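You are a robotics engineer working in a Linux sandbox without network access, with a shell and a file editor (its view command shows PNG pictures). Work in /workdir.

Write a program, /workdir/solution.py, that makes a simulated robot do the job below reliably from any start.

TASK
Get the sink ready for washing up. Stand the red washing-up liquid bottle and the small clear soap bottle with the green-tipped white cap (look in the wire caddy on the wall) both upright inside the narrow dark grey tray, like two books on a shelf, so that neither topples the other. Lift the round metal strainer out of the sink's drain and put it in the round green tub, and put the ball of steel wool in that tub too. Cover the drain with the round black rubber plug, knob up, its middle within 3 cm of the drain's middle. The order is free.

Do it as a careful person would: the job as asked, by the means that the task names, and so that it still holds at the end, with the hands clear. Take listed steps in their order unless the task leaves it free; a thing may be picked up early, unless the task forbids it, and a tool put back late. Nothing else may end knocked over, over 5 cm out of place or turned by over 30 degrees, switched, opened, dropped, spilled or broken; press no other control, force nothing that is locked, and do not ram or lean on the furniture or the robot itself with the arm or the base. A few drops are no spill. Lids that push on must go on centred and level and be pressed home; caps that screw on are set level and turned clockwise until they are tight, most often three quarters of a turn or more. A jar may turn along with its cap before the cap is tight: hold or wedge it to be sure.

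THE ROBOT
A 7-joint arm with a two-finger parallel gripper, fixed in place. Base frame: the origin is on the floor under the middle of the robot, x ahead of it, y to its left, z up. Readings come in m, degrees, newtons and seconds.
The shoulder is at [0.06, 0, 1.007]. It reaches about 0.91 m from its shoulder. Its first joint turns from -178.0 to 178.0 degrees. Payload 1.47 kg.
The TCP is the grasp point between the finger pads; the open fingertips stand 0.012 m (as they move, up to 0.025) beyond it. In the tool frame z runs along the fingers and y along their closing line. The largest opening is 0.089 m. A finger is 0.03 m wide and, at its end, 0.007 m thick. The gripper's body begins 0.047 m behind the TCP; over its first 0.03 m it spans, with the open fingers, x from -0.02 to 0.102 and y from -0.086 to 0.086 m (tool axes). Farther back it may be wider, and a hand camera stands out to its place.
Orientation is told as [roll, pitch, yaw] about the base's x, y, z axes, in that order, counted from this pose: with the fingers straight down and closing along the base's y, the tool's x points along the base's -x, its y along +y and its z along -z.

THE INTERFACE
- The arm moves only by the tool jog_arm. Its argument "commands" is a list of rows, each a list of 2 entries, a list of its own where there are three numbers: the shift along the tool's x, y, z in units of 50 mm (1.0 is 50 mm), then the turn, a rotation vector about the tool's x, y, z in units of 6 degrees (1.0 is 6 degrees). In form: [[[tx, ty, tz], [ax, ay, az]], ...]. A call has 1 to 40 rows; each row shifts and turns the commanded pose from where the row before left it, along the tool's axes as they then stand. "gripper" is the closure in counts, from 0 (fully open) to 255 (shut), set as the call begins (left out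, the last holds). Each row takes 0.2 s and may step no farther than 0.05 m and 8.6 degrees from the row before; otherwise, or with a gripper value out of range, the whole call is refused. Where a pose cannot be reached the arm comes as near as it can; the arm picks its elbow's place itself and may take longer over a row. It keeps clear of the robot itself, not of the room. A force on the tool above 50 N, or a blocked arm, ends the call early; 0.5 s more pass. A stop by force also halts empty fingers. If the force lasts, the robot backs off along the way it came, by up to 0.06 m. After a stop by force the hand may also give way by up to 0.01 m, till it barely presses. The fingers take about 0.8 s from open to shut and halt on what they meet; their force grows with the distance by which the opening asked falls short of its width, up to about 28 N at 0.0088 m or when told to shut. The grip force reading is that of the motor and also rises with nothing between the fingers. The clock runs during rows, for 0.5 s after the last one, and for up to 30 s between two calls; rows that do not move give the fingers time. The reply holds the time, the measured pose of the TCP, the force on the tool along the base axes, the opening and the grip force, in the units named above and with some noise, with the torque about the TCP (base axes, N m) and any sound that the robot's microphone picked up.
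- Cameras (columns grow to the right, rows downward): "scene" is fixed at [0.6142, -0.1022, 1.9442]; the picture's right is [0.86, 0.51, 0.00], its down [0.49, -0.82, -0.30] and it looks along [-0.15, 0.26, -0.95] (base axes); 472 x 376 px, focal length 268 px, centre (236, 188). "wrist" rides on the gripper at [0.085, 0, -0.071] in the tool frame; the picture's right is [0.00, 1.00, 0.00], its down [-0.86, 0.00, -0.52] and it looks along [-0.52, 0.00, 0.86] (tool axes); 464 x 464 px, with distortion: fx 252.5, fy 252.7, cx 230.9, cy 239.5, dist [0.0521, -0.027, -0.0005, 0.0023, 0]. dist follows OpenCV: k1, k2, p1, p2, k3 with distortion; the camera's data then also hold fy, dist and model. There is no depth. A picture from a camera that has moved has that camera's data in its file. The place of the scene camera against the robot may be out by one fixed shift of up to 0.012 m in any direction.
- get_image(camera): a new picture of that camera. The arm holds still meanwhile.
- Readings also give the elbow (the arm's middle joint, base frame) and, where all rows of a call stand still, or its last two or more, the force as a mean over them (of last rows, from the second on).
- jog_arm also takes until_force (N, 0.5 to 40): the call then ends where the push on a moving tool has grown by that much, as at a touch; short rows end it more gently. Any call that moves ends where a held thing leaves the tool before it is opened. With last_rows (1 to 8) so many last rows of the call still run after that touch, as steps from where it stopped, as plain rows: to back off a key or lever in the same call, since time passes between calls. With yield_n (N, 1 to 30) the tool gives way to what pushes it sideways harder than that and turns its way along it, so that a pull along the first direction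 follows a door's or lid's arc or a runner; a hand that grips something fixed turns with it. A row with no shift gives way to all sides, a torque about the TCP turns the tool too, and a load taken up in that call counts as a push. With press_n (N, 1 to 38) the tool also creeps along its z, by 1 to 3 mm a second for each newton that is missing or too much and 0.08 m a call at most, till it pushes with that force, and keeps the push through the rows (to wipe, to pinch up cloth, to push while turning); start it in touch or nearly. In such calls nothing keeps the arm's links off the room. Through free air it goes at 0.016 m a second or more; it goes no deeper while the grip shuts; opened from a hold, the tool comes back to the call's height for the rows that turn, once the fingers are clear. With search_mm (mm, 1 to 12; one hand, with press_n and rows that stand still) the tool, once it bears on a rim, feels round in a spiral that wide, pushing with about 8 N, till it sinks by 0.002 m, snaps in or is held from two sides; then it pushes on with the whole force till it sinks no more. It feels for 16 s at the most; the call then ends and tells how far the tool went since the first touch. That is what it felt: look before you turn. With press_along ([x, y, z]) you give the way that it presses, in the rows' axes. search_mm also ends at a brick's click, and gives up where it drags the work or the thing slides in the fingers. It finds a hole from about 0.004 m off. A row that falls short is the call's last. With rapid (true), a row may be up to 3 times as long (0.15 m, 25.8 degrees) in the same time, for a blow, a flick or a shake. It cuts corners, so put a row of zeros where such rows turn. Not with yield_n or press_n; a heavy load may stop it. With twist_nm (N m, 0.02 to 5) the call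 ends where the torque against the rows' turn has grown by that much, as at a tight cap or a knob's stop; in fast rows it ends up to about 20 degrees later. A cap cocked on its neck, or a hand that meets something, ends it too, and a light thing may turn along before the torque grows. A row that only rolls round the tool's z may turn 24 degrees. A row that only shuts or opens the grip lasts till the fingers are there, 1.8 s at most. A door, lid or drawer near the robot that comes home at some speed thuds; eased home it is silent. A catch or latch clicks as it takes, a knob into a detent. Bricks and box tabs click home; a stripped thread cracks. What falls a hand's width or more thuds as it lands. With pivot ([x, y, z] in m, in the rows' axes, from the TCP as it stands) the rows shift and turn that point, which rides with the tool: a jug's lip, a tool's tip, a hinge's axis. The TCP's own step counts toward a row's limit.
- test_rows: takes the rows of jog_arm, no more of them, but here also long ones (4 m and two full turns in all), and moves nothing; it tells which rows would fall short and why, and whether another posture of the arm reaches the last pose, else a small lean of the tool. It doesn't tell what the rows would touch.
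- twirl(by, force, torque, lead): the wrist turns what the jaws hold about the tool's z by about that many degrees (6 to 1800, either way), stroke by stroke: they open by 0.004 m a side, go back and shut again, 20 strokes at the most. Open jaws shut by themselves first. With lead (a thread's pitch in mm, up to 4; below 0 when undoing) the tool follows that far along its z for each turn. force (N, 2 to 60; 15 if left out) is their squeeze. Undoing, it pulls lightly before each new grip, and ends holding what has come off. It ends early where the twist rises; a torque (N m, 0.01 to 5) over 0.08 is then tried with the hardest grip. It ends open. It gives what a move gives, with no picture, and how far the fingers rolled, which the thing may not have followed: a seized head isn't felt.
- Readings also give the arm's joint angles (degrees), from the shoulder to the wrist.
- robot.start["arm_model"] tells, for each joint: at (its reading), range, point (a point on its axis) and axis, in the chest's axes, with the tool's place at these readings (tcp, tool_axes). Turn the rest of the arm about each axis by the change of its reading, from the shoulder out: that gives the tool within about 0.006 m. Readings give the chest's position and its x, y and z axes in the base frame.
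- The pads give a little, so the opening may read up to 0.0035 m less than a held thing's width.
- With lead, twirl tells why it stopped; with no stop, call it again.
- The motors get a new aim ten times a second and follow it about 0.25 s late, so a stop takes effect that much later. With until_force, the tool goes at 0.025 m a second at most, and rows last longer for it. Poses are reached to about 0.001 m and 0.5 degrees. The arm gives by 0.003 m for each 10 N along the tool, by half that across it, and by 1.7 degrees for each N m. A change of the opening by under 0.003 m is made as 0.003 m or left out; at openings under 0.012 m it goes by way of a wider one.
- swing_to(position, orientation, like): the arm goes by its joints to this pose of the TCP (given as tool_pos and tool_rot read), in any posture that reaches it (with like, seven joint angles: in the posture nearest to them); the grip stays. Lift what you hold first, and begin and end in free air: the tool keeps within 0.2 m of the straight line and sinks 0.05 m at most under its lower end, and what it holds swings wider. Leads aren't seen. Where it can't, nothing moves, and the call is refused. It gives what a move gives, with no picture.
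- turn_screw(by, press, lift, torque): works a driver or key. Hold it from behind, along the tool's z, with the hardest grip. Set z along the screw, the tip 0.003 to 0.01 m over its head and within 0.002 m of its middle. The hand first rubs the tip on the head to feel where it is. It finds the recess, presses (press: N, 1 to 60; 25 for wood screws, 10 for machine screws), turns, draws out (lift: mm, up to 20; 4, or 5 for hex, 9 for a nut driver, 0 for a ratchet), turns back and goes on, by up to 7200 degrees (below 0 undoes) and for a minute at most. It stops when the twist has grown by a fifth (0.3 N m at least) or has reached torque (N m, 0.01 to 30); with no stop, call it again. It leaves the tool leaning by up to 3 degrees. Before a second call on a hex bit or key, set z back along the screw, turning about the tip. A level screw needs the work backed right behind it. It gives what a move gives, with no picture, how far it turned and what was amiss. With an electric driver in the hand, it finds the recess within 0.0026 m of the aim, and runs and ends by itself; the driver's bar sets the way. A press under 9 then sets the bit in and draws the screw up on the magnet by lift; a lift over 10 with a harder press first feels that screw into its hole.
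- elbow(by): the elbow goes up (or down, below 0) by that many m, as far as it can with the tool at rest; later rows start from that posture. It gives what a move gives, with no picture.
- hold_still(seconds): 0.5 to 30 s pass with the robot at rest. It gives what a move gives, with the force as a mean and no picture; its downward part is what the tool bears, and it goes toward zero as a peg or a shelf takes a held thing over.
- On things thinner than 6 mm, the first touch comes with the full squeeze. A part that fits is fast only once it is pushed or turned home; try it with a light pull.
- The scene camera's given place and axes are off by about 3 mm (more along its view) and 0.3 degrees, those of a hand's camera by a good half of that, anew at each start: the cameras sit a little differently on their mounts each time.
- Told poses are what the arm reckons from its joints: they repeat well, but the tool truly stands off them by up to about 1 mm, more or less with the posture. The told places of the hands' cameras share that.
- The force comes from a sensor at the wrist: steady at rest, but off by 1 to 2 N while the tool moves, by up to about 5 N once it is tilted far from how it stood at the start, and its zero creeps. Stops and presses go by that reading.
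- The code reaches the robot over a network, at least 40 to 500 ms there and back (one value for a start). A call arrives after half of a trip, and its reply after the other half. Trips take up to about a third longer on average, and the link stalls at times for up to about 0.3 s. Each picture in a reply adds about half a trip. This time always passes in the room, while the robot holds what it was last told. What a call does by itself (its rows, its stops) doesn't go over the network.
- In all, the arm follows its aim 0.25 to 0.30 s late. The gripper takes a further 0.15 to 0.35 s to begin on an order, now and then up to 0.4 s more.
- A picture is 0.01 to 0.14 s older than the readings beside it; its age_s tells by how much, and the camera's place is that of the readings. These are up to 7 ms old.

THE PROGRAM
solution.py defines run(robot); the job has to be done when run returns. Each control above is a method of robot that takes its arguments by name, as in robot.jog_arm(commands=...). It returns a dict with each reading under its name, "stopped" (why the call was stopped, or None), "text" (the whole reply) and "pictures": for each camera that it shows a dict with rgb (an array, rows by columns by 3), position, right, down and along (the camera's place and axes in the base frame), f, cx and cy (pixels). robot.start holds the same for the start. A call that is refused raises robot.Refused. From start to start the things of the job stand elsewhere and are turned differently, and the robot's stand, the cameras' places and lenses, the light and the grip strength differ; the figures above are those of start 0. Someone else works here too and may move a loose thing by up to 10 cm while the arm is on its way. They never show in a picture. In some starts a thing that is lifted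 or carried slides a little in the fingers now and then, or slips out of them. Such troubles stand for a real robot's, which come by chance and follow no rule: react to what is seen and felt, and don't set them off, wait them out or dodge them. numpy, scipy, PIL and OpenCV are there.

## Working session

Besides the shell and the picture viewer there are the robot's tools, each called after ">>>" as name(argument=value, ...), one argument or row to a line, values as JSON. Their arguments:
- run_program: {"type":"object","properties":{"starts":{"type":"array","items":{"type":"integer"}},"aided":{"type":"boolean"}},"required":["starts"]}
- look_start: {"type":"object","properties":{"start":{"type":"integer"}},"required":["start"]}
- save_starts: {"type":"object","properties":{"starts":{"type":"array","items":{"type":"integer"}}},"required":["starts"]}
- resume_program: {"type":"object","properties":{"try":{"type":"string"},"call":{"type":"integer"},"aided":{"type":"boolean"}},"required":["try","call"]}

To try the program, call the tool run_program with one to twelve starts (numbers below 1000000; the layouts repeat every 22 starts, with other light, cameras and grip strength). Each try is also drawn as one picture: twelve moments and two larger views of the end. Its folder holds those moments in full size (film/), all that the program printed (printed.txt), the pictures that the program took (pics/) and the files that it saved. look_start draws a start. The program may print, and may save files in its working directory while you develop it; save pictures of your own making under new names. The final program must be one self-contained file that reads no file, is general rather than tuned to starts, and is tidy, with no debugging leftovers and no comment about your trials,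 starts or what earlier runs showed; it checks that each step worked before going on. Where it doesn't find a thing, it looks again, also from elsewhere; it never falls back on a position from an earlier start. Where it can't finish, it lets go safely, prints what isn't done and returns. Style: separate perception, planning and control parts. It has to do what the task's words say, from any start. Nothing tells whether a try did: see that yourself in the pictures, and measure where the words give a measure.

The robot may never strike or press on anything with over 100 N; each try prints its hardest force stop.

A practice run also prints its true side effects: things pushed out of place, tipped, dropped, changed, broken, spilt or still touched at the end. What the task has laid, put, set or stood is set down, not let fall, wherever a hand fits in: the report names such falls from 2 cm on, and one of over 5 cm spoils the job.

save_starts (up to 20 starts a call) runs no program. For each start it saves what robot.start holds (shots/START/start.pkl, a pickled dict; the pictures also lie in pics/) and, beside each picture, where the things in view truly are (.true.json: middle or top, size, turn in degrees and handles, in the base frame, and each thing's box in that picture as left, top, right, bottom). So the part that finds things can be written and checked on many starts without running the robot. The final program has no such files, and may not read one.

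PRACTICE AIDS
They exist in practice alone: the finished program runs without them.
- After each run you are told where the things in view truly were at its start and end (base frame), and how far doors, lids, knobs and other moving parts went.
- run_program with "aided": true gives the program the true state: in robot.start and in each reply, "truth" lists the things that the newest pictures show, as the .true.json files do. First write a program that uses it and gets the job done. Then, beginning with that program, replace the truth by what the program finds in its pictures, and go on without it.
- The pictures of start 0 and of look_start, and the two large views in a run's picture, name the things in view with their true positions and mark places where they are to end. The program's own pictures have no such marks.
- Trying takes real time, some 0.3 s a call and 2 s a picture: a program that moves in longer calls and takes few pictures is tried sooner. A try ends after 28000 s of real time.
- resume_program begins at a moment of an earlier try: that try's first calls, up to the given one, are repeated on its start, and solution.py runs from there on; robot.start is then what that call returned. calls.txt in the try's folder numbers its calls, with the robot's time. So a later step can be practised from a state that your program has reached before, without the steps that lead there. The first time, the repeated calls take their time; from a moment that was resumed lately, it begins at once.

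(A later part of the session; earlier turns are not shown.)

```bash
cd /workdir && cat src/b_perception.py | head -420
```

```text
# ======================================================================================
# Perception
# ======================================================================================

def blur(image, sigma):
    return cv2.GaussianBlur(image, (0, 0), sigma)


def lookup(image, pixels):
    """Bilinear values of an image at pixels of any array shape; NaN outside it."""
    flat = np.asarray(pixels, np.float32).reshape(-1, 2)
    rows = -(-len(flat) // 1024)
    grid = np.resize(flat, (max(rows, 1), 1024, 2)) if len(flat) else np.zeros((1, 1, 2), np.float32)
    values = cv2.remap(image, grid, None, cv2.INTER_LINEAR, borderMode=cv2.BORDER_CONSTANT,
                       borderValue=np.nan)
    return values.ravel()[:len(flat)].reshape(np.shape(pixels)[:-1])


def white_balanced(rgb):
    """A picture without its colour cast; most of the kitchen is grey."""
    levels = np.log(rgb[::4, ::4].reshape(-1, 3) + 6)
    tints = (levels - levels.mean(axis=1, keepdims=True))[(levels.min(axis=1) > 3.7) & (levels.max(axis=1) < 5.5)]
    cast = np.zeros(3)
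    for spread in (0.25, 0.12):
        greys = tints[np.linalg.norm(tints - cast, axis=1) < spread]
        cast = np.median(greys, axis=0) if len(greys) > 100 else cast
    return (rgb * np.exp(-cast)).astype(np.float32)


class View:
    """A picture with its camera; parts that the hand or other things cover can be hidden."""

    def __init__(self, picture):
        self.rgb = white_balanced(np.asarray(picture["rgb"], np.float32))
        self.eye = np.array(picture["position"], float)
        self.axes = Rotation.from_matrix(
            np.array([picture["right"], picture["down"], picture["along"]]).T).as_matrix()
        self.focal = np.array([picture["f"], picture.get("fy", picture["f"])], float)
        self.centre = np.array([picture["cx"], picture["cy"]], float)
        self.distortion = np.array(picture.get("dist", np.zeros(5)), float)
        self.hidden = np.zeros(self.rgb.shape[:2], np.uint8)
        self._cues = {}

    def project(self, points):
        seen = (np.asarray(points, float) - self.eye) @ self.axes
        depth = np.maximum(seen[..., 2], 1e-3)
        x, y = seen[..., 0] / depth, seen[..., 1] / depth
        k1, k2, p1, p2, k3 = self.distortion
        r = np.minimum(x * x + y * y, 2.0)
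        gain = 1 + r * (k1 + r * (k2 + r * k3))
        xc, yc = np.clip(x, -1.5, 1.5), np.clip(y, -1.5, 1.5)
        bent = np.stack([x * gain + 2 * p1 * xc * yc + p2 * (r + 2 * xc * xc),
                         y * gain + p1 * (r + 2 * yc * yc) + 2 * p2 * xc * yc], axis=-1)
        return np.clip(bent * self.focal + self.centre, -8000, 8000)

    def ray(self, pixel):
        matrix = np.array([[self.focal[0], 0, self.centre[0]], [0, self.focal[1], self.centre[1]],
                           [0, 0, 1]])
        x, y = cv2.undistortPoints(np.array([[pixel]], float), matrix, self.distortion).ravel()
        return unit(self.axes @ [x, y, 1.0])

    def on_level(self, pixel, z):
        ray = self.ray(pixel)
        return self.eye + ray * (z - self.eye[2]) / min(ray[2], -1e-3)

    def pixel_size(self, point):
        return max(float((point - self.eye) @ self.axes[:, 2]), 0.02) / self.focal[0]

    def hide(self, points, margin=3):
        hull = cv2.convexHull(np.round(self.project(points)).astype(np.int32))
        cv2.fillConvexPoly(self.hidden, hull, 1)
        cv2.polylines(self.hidden, [hull], True, 1, 2 * margin)

    def hide_hand(self, tool, opening):
        gap, tip = opening / 2, fingertip(opening)
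        for side in (-1, 1):
            finger = [(gap, tip), (gap + 0.008, tip), (gap, tip - 0.045), (gap + 0.016, tip - 0.045)]
            links = [(gap, tip - 0.035), (gap + 0.022, tip - 0.035), (0.01, -0.055),
                     (gap / 2 + 0.064, -0.048)]
            for corners, half in ((finger, 0.016), (links, 0.02)):
                self.hide(tool.outer([(x, side * y, z) for y, z in corners for x in (-half, half)]))
        self.hide(tool.outer(list(product((-0.03, 0.023), (-0.05, 0.05), (-0.046, -0.07)))))

    def without(self, points):
        """The same view, with one more body hidden."""
        other = copy(self)
        other.hidden = self.hidden.copy()
        other.hide(points, margin=2)
        return other

    def share_seen(self, points):
        return float(np.mean(lookup(self.hidden.astype(np.float32), self.project(points)) < 0.5))

    def cue(self, name):
        """An image that is high on things of one look, and NaN where the view is hidden."""
        if name not in self._cues:
            self._cues[name] = self._make_cue(name).astype(np.float32)
        return np.where(self.hidden > 0, np.float32(np.nan), self._cues[name])

    def _make_cue(self, name):
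        r, g, b = np.moveaxis(blur(self.rgb, 0.6) + 6, -1, 0)
        grey = np.log((r + g + b) / 3)
        if name == "wiry":
            rough = np.sqrt(blur((grey - blur(grey, 2.0)) ** 2, 1.5))
            return 3 * rough - blur(grey, 1.2)
        return {"grey": lambda: grey,
                "dark": lambda: -grey,
                "slate": lambda: 5 * np.clip(blur(np.log(b / g), 0.8), -0.15, 0.2) - grey,
                "white": lambda: np.log(np.minimum(np.minimum(r, g), b)),
                "red": lambda: (r - np.maximum(g, b)) / (r + g),
                "green": lambda: (g - r) / (r + g)}[name]()

    def plan(self, name, frame, rectangle, z, step):
        """A cue as seen from straight above on one level, indexed [y, x] in the frame's axes."""
        x, y = np.meshgrid(np.arange(rectangle[0], rectangle[1], step),
                           np.arange(rectangle[2], rectangle[3], step))
        points = frame.outer(np.stack([x, y, np.full_like(x, z - frame.place[2])], axis=-1))
        return lookup(self.cue(name), self.project(points))


@dataclass(frozen=True)
class Sighting:
    pose: Pose
    support: float      # share of the visible outline that lies on a fitting edge
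    visible: float      # share of the outline that is in view

    @property
    def merit(self):
        return self.support * min(1.0, 0.4 + self.visible)


def outline(view, shape, pose, count=90):
    """Points of a shape's outline in a view (in the shape's frame) and their outward normals."""
    pixels = view.project(pose.outer(shape.points))
    corners = cv2.convexHull(pixels.astype(np.float32), returnPoints=False).ravel()
    corners = np.append(corners, corners[0])
    sides = np.diff(pixels[corners], axis=0)
    run = np.concatenate([[0], np.cumsum(np.linalg.norm(sides, axis=1))])
    stations = (np.arange(count) + 0.5) * run[-1] / count
    side = np.clip(np.searchsorted(run, stations) - 1, 0, len(sides) - 1)
    share = (stations - run[side]) / np.maximum(run[side + 1] - run[side], 1e-9)
    a, b = shape.points[corners[side]], shape.points[corners[side + 1]]
    depth_a, depth_b = ((pose.outer(p) - view.eye) @ view.axes[:, 2] for p in (a, b))
    share = share * depth_a / (share * depth_a + (1 - share) * depth_b + 1e-12)
    normals = unit(np.c_[sides[side, 1], -sides[side, 0]])
    inward = np.sum((pixels[corners[side]] - pixels.mean(axis=0)) * normals, axis=1) < 0
    return a + share[:, None] * (b - a), np.where(inward[:, None], -normals, normals)


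def nearest_edges(image, pixels, normals, reach, contrast, either_way=False):
    """Along each normal, where the cue falls best: the offsets, the drops, and what is in view."""
    offsets = np.arange(-np.ceil(reach) - 1.5, np.ceil(reach) + 1.75, 0.5)
    profile = lookup(image, pixels[:, None] + offsets[None, :, None] * normals[:, None])
    drop = profile[:, :-6] - profile[:, 6:]
    drop = np.abs(drop) if either_way else drop
    offsets = offsets[3:-3]
    visible = np.isfinite(drop[:, len(offsets) // 2])
    drop = np.nan_to_num(drop)
    best = np.argmax(np.minimum(drop, 2 * contrast + 0.2 * drop)
                     * (1 - 0.4 * (offsets / offsets[-1]) ** 2), axis=1)
    best = np.clip(best, 1, len(offsets) - 2)
    before, peak, after = (drop[np.arange(len(drop)), best + k] for k in (-1, 0, 1))
    fine = np.clip(0.5 * (before - after) / np.minimum(before - 2 * peak + after, -1e-6), -1, 1)
    return offsets[best] + 0.5 * fine, peak, visible


def nudged(pose, change, pivot):
    """A pose turned about a point of its own by change[3:], then shifted by change[:3]."""
    turn = Rotation.from_rotvec(change[3:]).as_matrix()
    centre = pose.outer(pivot)
    return Pose(centre + turn @ (pose.place - centre) + change[:3], turn @ pose.axes)


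STANDING = np.array([0.03, 0.03, 0, 0, 0, 0.5])
HANGING = np.array([0.003, 0.003, 0.003, 0.05, 0.05, 0.2])


def fit_edges(parts, pose, freedom=STANDING, reaches=(0.014, 0.008, 0.004, 0.002, 0.002),
              pivot=(0, 0, 0)):
    """Moves a pose until the model's lines lie on the pictures' edges.

    Each part is (view, cue, contrast, lines, either_way); lines(view, pose) gives points in the
    model's frame and their normals in the picture. `freedom` holds the expected spread of the
    shift and of the turn; 0 keeps one fixed.
    """
    free = np.flatnonzero(freedom)
    moved = np.zeros(len(free))
    images = [view.cue(cue) for view, cue, *_ in parts]
    support = visible = 0.0
    for reach in reaches:
        slopes, misses, weights, seen, scales = [], [], [], [], []
        for image, (view, _, contrast, lines, either_way) in zip(images, parts):
            points, normals = lines(view, pose)
            pixels = view.project(pose.outer(points))
            span = np.clip(reach / view.pixel_size(pose.outer(points.mean(axis=0))), 2.5, 30)
            miss, drop, in_view = nearest_edges(image, pixels, normals, span, contrast, either_way)
            slopes.append(np.stack([
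                np.sum((view.project(nudged(pose, 1e-4 * np.eye(6)[k], pivot).outer(points))
                        - pixels) * normals, axis=1) / 1e-4 for k in free], axis=1))
            misses.append(miss)
            weights.append(np.clip(2 * drop / contrast - 0.7, 0, 1) * in_view)
            seen.append(in_view)
            scales.append(np.full(len(miss), max(0.25 * span, 0.8)))
        slope, miss, weight, seen, scale = map(np.concatenate, (slopes, misses, weights, seen, scales))
        prior, change = np.diag(9 / freedom[free] ** 2), np.zeros(len(free))
        for _ in range(5):
            trust = weight / (1 + ((miss - slope @ change) / scale) ** 2) ** 2
            change = np.linalg.solve(slope.T @ (slope * trust[:, None]) + prior,
                                     slope.T @ (trust * miss) - prior @ moved)
        moved += change
        step = np.zeros(6)
        step[free] = change
        pose = nudged(pose, step, pivot)
        on_edge = weight * (np.abs(miss - slope @ change) < 1.8)
        support, visible = on_edge.sum() / max(seen.sum(), 1), seen.mean()
    return Sighting(pose, float(support), float(visible))


def shape_parts(views, shape):
    return [(view, shape.cue, shape.contrast, lambda v, p: outline(v, shape, p), False)
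            for view in views]


def likely_poses(view, shape, room, rectangle, z, count=3):
    """The best places in a rectangle for a shape that stands at height z, from a coarse search."""
    step, pad = 0.004, 0.3
    area = np.array(rectangle) + [-pad, pad, -pad, pad]
    plan = view.plan(shape.cue, room, area, z, step)
    eye = room.inner(view.eye)
    grid = 0.005 if shape.half[0] < 0.03 else 0.008
    spots = np.stack(np.meshgrid(np.arange(rectangle[0], rectangle[1], grid),
                                 np.arange(rectangle[2], rectangle[3], grid)), axis=-1).reshape(-1, 2)
    zoom = (eye[2] - z) / np.maximum(eye[2] - z - shape.sections[:, 0], 0.03)
    turns = 1 if shape.is_round else int(np.pi * shape.half[0] / 0.015)
    found = []
    for yaw in np.arange(turns) * np.pi / turns:
        rings = (shape.rings[:, ::2] @ about_z(yaw).T)[..., :2]
        normals = shape.normals[::2] @ about_z(yaw)[:2, :2].T
        shadows = eye[:2] + (spots[:, None, None] + rings - eye[:2]) * zoom[:, None, None]
        outermost = np.argmax(np.sum(shadows * normals, axis=-1), axis=1)
        rim = np.take_along_axis(shadows, outermost[:, None, :, None], axis=1)[:, 0]
        inside, outside = (lookup(plan, (rim + d * normals - area[::2]) / step) for d in (-0.008, 0.008))
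        drop = np.clip((inside - outside) / shape.contrast, -1.5, 1.5)
        score = np.nansum(drop, axis=1) / np.maximum(np.isfinite(drop).sum(axis=1), 0.7 * len(normals))
        found += [(score[k], spots[k], yaw) for k in np.argsort(-score)[:60]]
    chosen = []
    for score, spot, yaw in sorted(found, key=lambda item: -item[0]):
        if score > 0.3 and len(chosen) < count and all(apart(spot, s) > 0.025 for s, _ in chosen):
            chosen.append((spot, yaw))
    return [room @ Pose.level(*spot, z, yaw) for spot, yaw in chosen]


def sink_lines():
    """Points and normals of the sink's rim and the counter's front edge, about the drain."""
    x0, x1, y0, y1 = SINK_RIM
    edges = [((x0, y0), (x0, y1)), ((x1, y0), (x1, 0.1)), ((x0, y0), (x1, y0)), ((x0, y1), (x1, y1)),
             ((WORKTOP[0], -0.6), (WORKTOP[0], 0.4))]
    points, normals = [], []
    for a, b in np.array(edges):
        along = np.linspace(a, b, int(np.linalg.norm(b - a) / 0.012))[1:-1]
        points.append(np.c_[along, np.full(len(along), COUNTER_Z + 0.001)])
        normals.append(np.tile(unit(np.array([(b - a)[1], (a - b)[0], 0])), (len(along), 1)))
    return np.vstack(points), np.vstack(normals)


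def fit_room(views, room, reaches):
    points, normals = sink_lines()

    def lines(view, pose):
        tangent = (view.project(pose.outer(points + 0.002 * np.cross(UP, normals)))
                   - view.project(pose.outer(points)))
        return points, unit(np.c_[tangent[:, 1], -tangent[:, 0]])

    return fit_edges([(view, "grey", 0.12, lines, True) for view in views], room, reaches=reaches)


def find_room(view):
    """The kitchen's frame (under the drain, x to the wall), from the sink's edges in one view."""
    step, area = 0.005, (-0.9, 1.7, -1.5, 1.5)
    plan = view.plan("grey", Pose(np.zeros(3)), area, COUNTER_Z, step)
    gy, gx = np.gradient(blur(plan, 0.8))
    slope = np.nan_to_num(gx + 1j * gy)
    grain = slope ** 2 / (np.abs(slope) ** 2 + 0.03 ** 2)
    spectrum = np.fft.fft2(blur(grain.real, 1.0) + 1j * blur(grain.imag, 1.0))
    points, normals = sink_lines()
    turn = np.linspace(0, 2 * np.pi, 120, endpoint=False)
    ring = np.c_[np.cos(turn), np.sin(turn)]
    ring /= (np.abs(ring) ** 6).sum(axis=1, keepdims=True) ** (1 / 6)
    middle, half = np.reshape(BASIN, (2, 2)).mean(axis=1), np.diff(np.reshape(BASIN, (2, 2))).ravel() / 2
    points = np.vstack([points[:, :2], middle + ring * half])
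    normals = np.vstack([normals[:, :2], unit(ring ** 5 / half)])
    found = []
    for yaw in np.arange(-100, 101, 2) * DEG:
        cells = np.round(points @ about_z(yaw)[:2, :2].T / step).astype(int)
        pattern = np.zeros(plan.shape, complex)
        np.add.at(pattern, (cells[:, 1], cells[:, 0]), (normals @ [1, 1j] * np.exp(1j * yaw)) ** 2)
        score = np.fft.ifft2(spectrum * np.conj(np.fft.fft2(pattern))).real / len(points)
        row, column = np.unravel_index(np.argmax(score), score.shape)
        found.append((score[row, column], area[0] + column * step, area[2] + row * step, yaw))
    _, x, y, yaw = max(found)
    return fit_room([view], Pose.level(x, y, 0, yaw), (0.01, 0.006, 0.004))


def solidity(view, shape, pose):
    """How evenly the cue fills an outline, times how free of it the surroundings are."""
    points, normals = outline(view, shape, pose, 48)
    rim = view.project(pose.outer(points))
    middle, image = rim.mean(axis=0), view.cue(shape.cue)
    pixel = view.pixel_size(pose.place)
    shares = (0.8, 0.87, 0.93) if shape is SHAPES["tub"] else (0.3, 0.55, 0.8)
    inside = lookup(image, [middle + share * (rim - middle) for share in shares])
    outside = lookup(image, [rim + normals * (2 + gap / pixel) for gap in (0.004, 0.011, 0.018)])
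    inside, outside = inside[np.isfinite(inside)], outside[np.isfinite(outside)]
    if min(len(inside), len(outside)) < 12:
        return 0.0
    high, low = np.median(inside), np.median(outside)
    split = low + min(0.5 * (high - low), 1.2 * shape.contrast)
    return float(np.clip((high - low) / shape.contrast, 0, 1)
                 * np.mean(inside > split) * np.mean(outside < split))


def plug_likeness(view, pose):
    """How plain a disc of the plug's size is, given that a bright knob stands on its middle."""
    grey, rim = view.cue("grey"), SHAPES["plug"].rings[-1]
    face = lookup(grey, view.project(pose.outer([rim * [k, k, 1] for k in np.arange(0.5, 0.9, 0.075)])))
    knob = lookup(grey, view.project(pose.outer([rim * [k, k, 0] + 0.024 * UP for k in (0.03, 0.07, 0.11)])))
    spread = np.ptp(face, axis=0)
    spread, knob = spread[np.isfinite(spread)], knob[np.isfinite(knob)]
    if min(len(spread), len(knob)) < 12:
        return 0.0
    return float(np.mean(spread < 0.3) * (np.percentile(knob, 90) > np.nanmedian(face) + 0.3))


def wool_likeness(view, pose):
    """How much a spot looks like a dark ball full of glints, in calm surroundings."""
    ticks = np.arange(-0.05, 0.05, 0.001)
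    radius = np.hypot(*np.meshgrid(ticks, ticks))
    plan = np.exp(view.plan("grey", Pose(pose.place), (-0.05, 0.05) * 2, pose.place[2] + 0.018, 0.001))
    seen = np.isfinite(plan)
    ball, ring = seen & (radius < 0.019), seen & (radius > 0.034) & (radius < 0.046)
    if min(ball.sum(), ring.sum()) < 700:
        return 0.0
    light = np.median(plan[ring])
    plan = np.nan_to_num(plan / light)
    glints = plan - cv2.morphologyEx(plan, cv2.MORPH_OPEN, np.ones((9, 9), np.uint8)) > 0.13
    near_glint = cv2.dilate(glints.astype(np.uint8), np.ones((7, 7), np.uint8))
    darker = np.clip((0.95 - np.percentile(plan[ball], 25)) / 0.2, 0, 1)
    return float(near_glint[ball].mean() ** 2 * darker * (1 - near_glint[ring].mean()) ** 0.5)


def fit_shape(view, shape, pose):
    """Fits a standing shape near a pose; the merit also tells how well its inside looks right."""
    sighting = fit_edges(shape_parts([view], shape), pose)
    if shape is SHAPES["wool"]:
        return replace(sighting, support=min(sighting.support / 0.55, 1) * wool_likeness(view, sighting.pose))
    if shape is SHAPES["plug"] and pose.place[2] < COUNTER_Z - 0.05:
        return replace(sighting, support=sighting.support * plug_likeness(view, sighting.pose))
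    return replace(sighting, support=sighting.support * solidity(view, shape, sighting.pose) ** 0.7)


def fit_red(view, pose, freedom=STANDING, reaches=(0.012, 0.006, 0.003, 0.002, 0.002)):
    """Fits the red bottle's body and its white cap together."""
    sighting = Sighting(pose, 0.0, 0.0)
    for stage in (reaches[:2], reaches[2:]):
        body = view.without(sighting.pose.outer(RED_CAP.points * [1.2, 1.2, 1]))
        parts = shape_parts([body], SHAPES["red"]) + [(
            view, "white", RED_CAP.contrast, lambda v, p: outline(v, RED_CAP, p, 36), False)]
        sighting = fit_edges(parts, sighting.pose, freedom, stage, pivot=(0, 0, 0.196))
    return sighting


def find_red(view, guesses):
    """Sightings of the red bottle standing near some poses, each tried at several turns."""
    return [fit_red(view, Pose(pose.place, about_z(turn) @ pose.axes))
            for pose in guesses for turn in np.arange(3) * np.pi / 3]


def red_hang(view, expected, doubted):
    """The pose of the held red bottle: the expected one, unless it is doubted or plainly wrong."""
    seen = max((fit_red(view, expected @ Pose.level(0, 0, 0, turn * DEG), HANGING) for turn in (0, -25, 25)),
               key=lambda sighting: sighting.support - 0.1 * abs(wrap(sighting.pose.yaw - expected.yaw)))
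    differs = apart(seen.pose.place, expected.place) > 0.014 or abs(wrap(seen.pose.yaw - expected.yaw)) > 12 * DEG
    return seen.pose if seen.support > 0.5 and (doubted or differs) else expected


def green_spots(view):
    """Middles and radii (pixels) of the compact green spots in a view."""
    green = np.nan_to_num(view.cue("green")) > 0.17
    green = cv2.morphologyEx(green.astype(np.uint8), cv2.MORPH_OPEN, np.ones((3, 3), np.uint8))
    spots = []
    for contour in cv2.findContours(green, cv2.RETR_EXTERNAL, cv2.CHAIN_APPROX_NONE)[0]:
        middle, radius = cv2.minEnclosingCircle(contour)
        if radius > 2 and cv2.contourArea(contour) > 0.4 * np.pi * radius ** 2:
            spots.append((np.array(middle), radius))
    return spots


def find_soap(view, room, rectangle, z):
    """Sightings of the soap bottle standing at height z, by its green tip on a white cap."""
    sightings = []
    for middle, radius in green_spots(view):
        tip = view.on_level(middle, z + 0.117)
        if within(room.inner(tip), rectangle, 0.02) and 0.007 < radius * view.pixel_size(tip) < 0.016:
            sighting = fit_edges(shape_parts([view], SOAP_TIP), Pose(at_height(tip, z)),
                                 STANDING * [1, 1, 0, 0, 0, 0], (0.004, 0.002, 0.002))
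            collar = sighting.pose.outer(SOAP_CAP.rings[1] * [0.95, 0.95, 1])
            collar = view.project(collar[np.argsort(np.linalg.norm(collar - view.eye, axis=1))[:12]])
            tint = np.abs(lookup(view.cue("green"), collar)) + np.maximum(lookup(view.cue("red"), collar), 0)
            sightings.append(replace(sighting, support=sighting.support * np.mean(~(tint > 0.15))))
    return sightings


def soap_yaw_scores(views, place, yaws):
    """How well the clear bottle's faint outline shows in the views at each turn."""
    scores = np.zeros(len(yaws))
    for view in views:
        view = view.without(Pose(place).outer(SOAP_CAP.points))
        grey = view.cue("grey")
        for k, yaw in enumerate(yaws):
            pose = Pose(place, about_z(yaw))
```

```bash
cd /workdir && sed -n 420,600p src/b_perception.py
```

```text
            pose = Pose(place, about_z(yaw))
            points, normals = outline(view, SHAPES["soap"], pose)
            pixels = view.project(pose.outer(points))
            along = normals[:, ::-1] * [1, -1]
            across, lengthwise = (
                np.stack([lookup(grey, pixels + (d + 1) * way) - lookup(grey, pixels + (d - 1) * way)
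                          for d in (-1.5, 0, 1.5)]) for way in (normals, along))
            grain = (across ** 2 - lengthwise ** 2) / (across ** 2 + lengthwise ** 2 + 0.05 ** 2)
            if np.isfinite(grain).any():
                scores[k] += np.nanmean(grain)
    return scores / len(views)


def find_rings(view, guess, radii, reach):
    """The common middle of rings on the level of `guess`, and how clearly they show (0 to 1)."""
    step, half = 0.001, reach + radii[1] + 0.012
    plan = view.plan("grey", Pose(at_height(guess, 0)), (-half, half, -half, half), guess[2], step)
    turn = np.linspace(0, 2 * np.pi, 40, endpoint=False)
    ways = np.c_[np.cos(turn), np.sin(turn)]
    middle = np.zeros(2)
    for grid, span in ((0.0025, reach), (0.0007, 0.004)):
        gy, gx = np.gradient(blur(plan, 0.5 + 0.4 * grid / step))
        strength = np.sqrt(gx ** 2 + gy ** 2 + 0.03 ** 2)
        ticks = np.arange(-span, span + grid / 2, grid)
        middles = middle + np.stack(np.meshgrid(ticks, ticks), axis=-1).reshape(-1, 2)
        spokes = np.arange(*radii, 0.5 * grid + 0.0005)[:, None, None] * ways
        cells = (middles[:, None, None] + spokes + half) / step
        radial = lookup(gx / strength, cells) * ways[:, 0] + lookup(gy / strength, cells) * ways[:, 1]
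        share = np.nansum(radial, axis=2) / np.maximum(np.isfinite(radial).sum(axis=2), 26)
        scores = np.mean(share ** 4, axis=1) ** 0.25
        middle = middles[np.argmax(scores)]
    return guess + [*middle, 0], float(scores.max())


def mesh_share(view, middle, radius=0.028):
    """The share of a level disc that shows a fine pattern, as of holes or wire, not just edges."""
    ticks = np.arange(-radius - 0.005, radius + 0.005, 0.001)
    plan = view.plan("grey", Pose(at_height(middle, 0)), (ticks[0], ticks[-1] + 0.0005) * 2, middle[2], 0.001)
    disc = np.isfinite(plan) & (np.hypot(*np.meshgrid(ticks, ticks)) < radius)
    if disc.sum() < 0.35 * np.pi * (radius / 0.001) ** 2:
        return 0.0
    gy, gx = np.nan_to_num(np.gradient(blur(plan, 0.7)))
    xx, xy, yy = (blur(product, 2.5) for product in (gx * gx, gx * gy, gy * gy))
    mean, lopsided = (xx + yy) / 2, np.hypot((xx - yy) / 2, xy)
    return float(np.mean(((mean - lopsided > 0.013 ** 2) & (lopsided < 0.8 * mean))[disc]))


def find_strainer(view, room, rectangle, z):
    """The sighting of the strainer with its foot at height z, by its round flange and its mesh."""
    x0, x1, y0, y1 = rectangle
    guess = room.outer([(x0 + x1) / 2, (y0 + y1) / 2, z + 0.025])
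    middle, clarity = find_rings(view, guess, (0.039, 0.051), max(x1 - x0, y1 - y0) / 2)
    support = min(1.0, clarity / 0.6) ** 2 * mesh_share(view, at_height(middle, z + 0.003))
    return [Sighting(Pose(at_height(middle, z)), support, 1.0)]


def tub_contents(view, tub):
    """The middle and the width of all that isn't green inside the tub."""
    step, reach, z = 0.001, 0.08, TUB_FLOOR_Z + 0.02
    plan = view.plan("green", Pose(at_height(tub.place, 0)), (-reach, reach) * 2, z, step)
    x, y = np.meshgrid(*[np.arange(-reach, reach, step)] * 2)
    eye = view.eye - tub.place
    share = (eye[2] - SHAPES["tub"].height) / (view.eye[2] - z)
    inside = np.hypot(eye[0] + share * (x - eye[0]), eye[1] + share * (y - eye[1])) < 0.069
    inside &= (np.hypot(x, y) < 0.07) & np.isfinite(plan)
    if inside.sum() < 1000:
        return tub.place, 0.0
    odd = inside & (plan < 0.5 * np.percentile(plan[inside], 80))
    odd = cv2.morphologyEx(odd.astype(np.uint8), cv2.MORPH_OPEN, np.ones((3, 3), np.uint8))
    if odd.sum() < 100:
        return tub.place, 0.0
    hull = cv2.convexHull(cv2.findNonZero(odd))
    middle = np.array(cv2.minEnclosingCircle(hull)[0]) * step - reach
    return tub.place + [*middle, 0], 2 * step * np.sqrt(cv2.contourArea(hull) / np.pi)


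def find_thing(view, name, room, rectangle, z, expected=None):
    """The best sighting of a thing that stands at height z within a rectangle, or None."""
    if name == "soap":
        sightings = find_soap(view, room, rectangle, z)
    elif name == "strainer":
        sightings = find_strainer(view, room, rectangle, z)
    else:
        shape = SHAPES[name]
        guesses = likely_poses(view, shape, room, rectangle, z) + ([expected] if expected else [])
        sightings = find_red(view, guesses) if name == "red" else [fit_shape(view, shape, g) for g in guesses]
    return max((sighting for sighting in sightings if room.inner(sighting.pose.place)[1] > WORKTOP[2]),
               key=lambda sighting: sighting.merit, default=None)


class Scene:
    """What is known of the kitchen: its frame, and where each loose thing was last."""

    SURE = {"tray": 0.4, "tub": 0.45, "plug": 0.5, "red": 0.45, "wool": 0.45, "soap": 0.5, "strainer": 0.5}
    WIDTH_IN_TUB = {"wool": 0.032, "strainer": 0.07}

    def __init__(self):
        self.room, self.things = None, {}
        self.lost = set(SHAPES)     # these have to be seen before their poses are trusted

    def around(self, point, reach):
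        x, y, _ = self.room.inner(point)
        return x - reach, x + reach, y - reach, y + reach

    def contents(self, holder):
        return [name for name in HOLDERS if HOLDERS[name] == holder and {name, holder} <= set(self.things)
                and stands_in(holder, self.things[holder], self.things[name].place)]

    def is_done(self, name):
        if name in self.lost:
            return False
        if name == "plug":
            return apart(self.things[name].place, self.room.place) < 0.02
        return name in self.contents(HOLDERS[name])

    def note(self, name, pose):
        for inside in self.contents(name):
            self.things[inside] = self.things[inside].shifted(pose.place - self.things[name].place)
        self.things[name] = pose
        self.lost.discard(name)

    def expect(self, name, pose):
        """Notes that a thing was let go at a pose: it should stand on whatever is under it."""
        spot, z = self.room.inner(pose.place), COUNTER_Z
        if within(spot, CADDY):
            z = CADDY_Z
        elif apart(spot, (0, 0)) < 0.03:
            z = STRAINER_SEAT_Z if name == "strainer" else DRAIN_Z
        elif within(spot, BASIN):
            z = BASIN_Z
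        for holder, floor in (("tray", TRAY_FLOOR_Z), ("tub", TUB_FLOOR_Z)):
            if holder in self.things and stands_in(holder, self.things[holder], pose.place):
                z = floor
        self.things[name] = Pose(at_height(pose.place, z), about_z(pose.yaw))
        self.lost.add(name)

    def spot(self, view, name, rectangle, z, expected=None):
        """Looks for a thing within a rectangle, and notes its pose if it is there."""
        for bottle in CAPS:
            if bottle in self.things and name not in CAPS:
                view = view.without(self.things[bottle].outer(bulk(bottle)))
        if z == TUB_FLOOR_Z and name in self.WIDTH_IN_TUB:
            middle, width = tub_contents(view, self.things["tub"])
            pose, seen = Pose(at_height(middle, z)), width > self.WIDTH_IN_TUB[name]
        else:
            sighting = find_thing(view, name, self.room, rectangle, z, expected)
            pose, seen = sighting and sighting.pose, sighting and sighting.merit > self.SURE[name]
        if seen:
            self.note(name, replace(pose, axes=self.things.get(name, pose).axes) if name == "soap" else pose)
        return bool(seen)

    def confirm(self, view, name):
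        """Looks for a thing where it was last."""
        pose = self.things[name]
        return self.spot(view, name, self.around(pose.place, 0.02), pose.place[2], pose)

    def refresh(self, view, name):
        """Looks for a thing where it was last, and then further round."""
        place = self.things[name].place
        return self.confirm(view, name) or self.spot(view, name, self.around(place, 0.12), place[2])

    def haunts(self, name):
        """Where a thing may stand: rectangles and their heights, the likeliest first."""
        haunts = []
        if name in self.things:
            haunts.append((self.around(self.things[name].place, 0.11), self.things[name].place[2]))
        if name == "soap":
            haunts.append((CADDY, CADDY_Z))
        if name == "strainer":
            haunts.append((self.around(self.room.place, 0.02), STRAINER_SEAT_Z))
        x0, x1, y0, y1 = WORKTOP
        haunts += [((x0, x1, y, y + 0.36), COUNTER_Z) for y in (y1 - 0.36, y0)]
        if HOLDERS.get(name) == "tub" and "tub" in self.things and not self.is_done("strainer"):
            haunts.append((self.around(self.things["tub"].place, 0.045), TUB_FLOOR_Z))
        return haunts + [(BASIN_FLOOR, BASIN_Z)] * (name in HOLDERS)
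```

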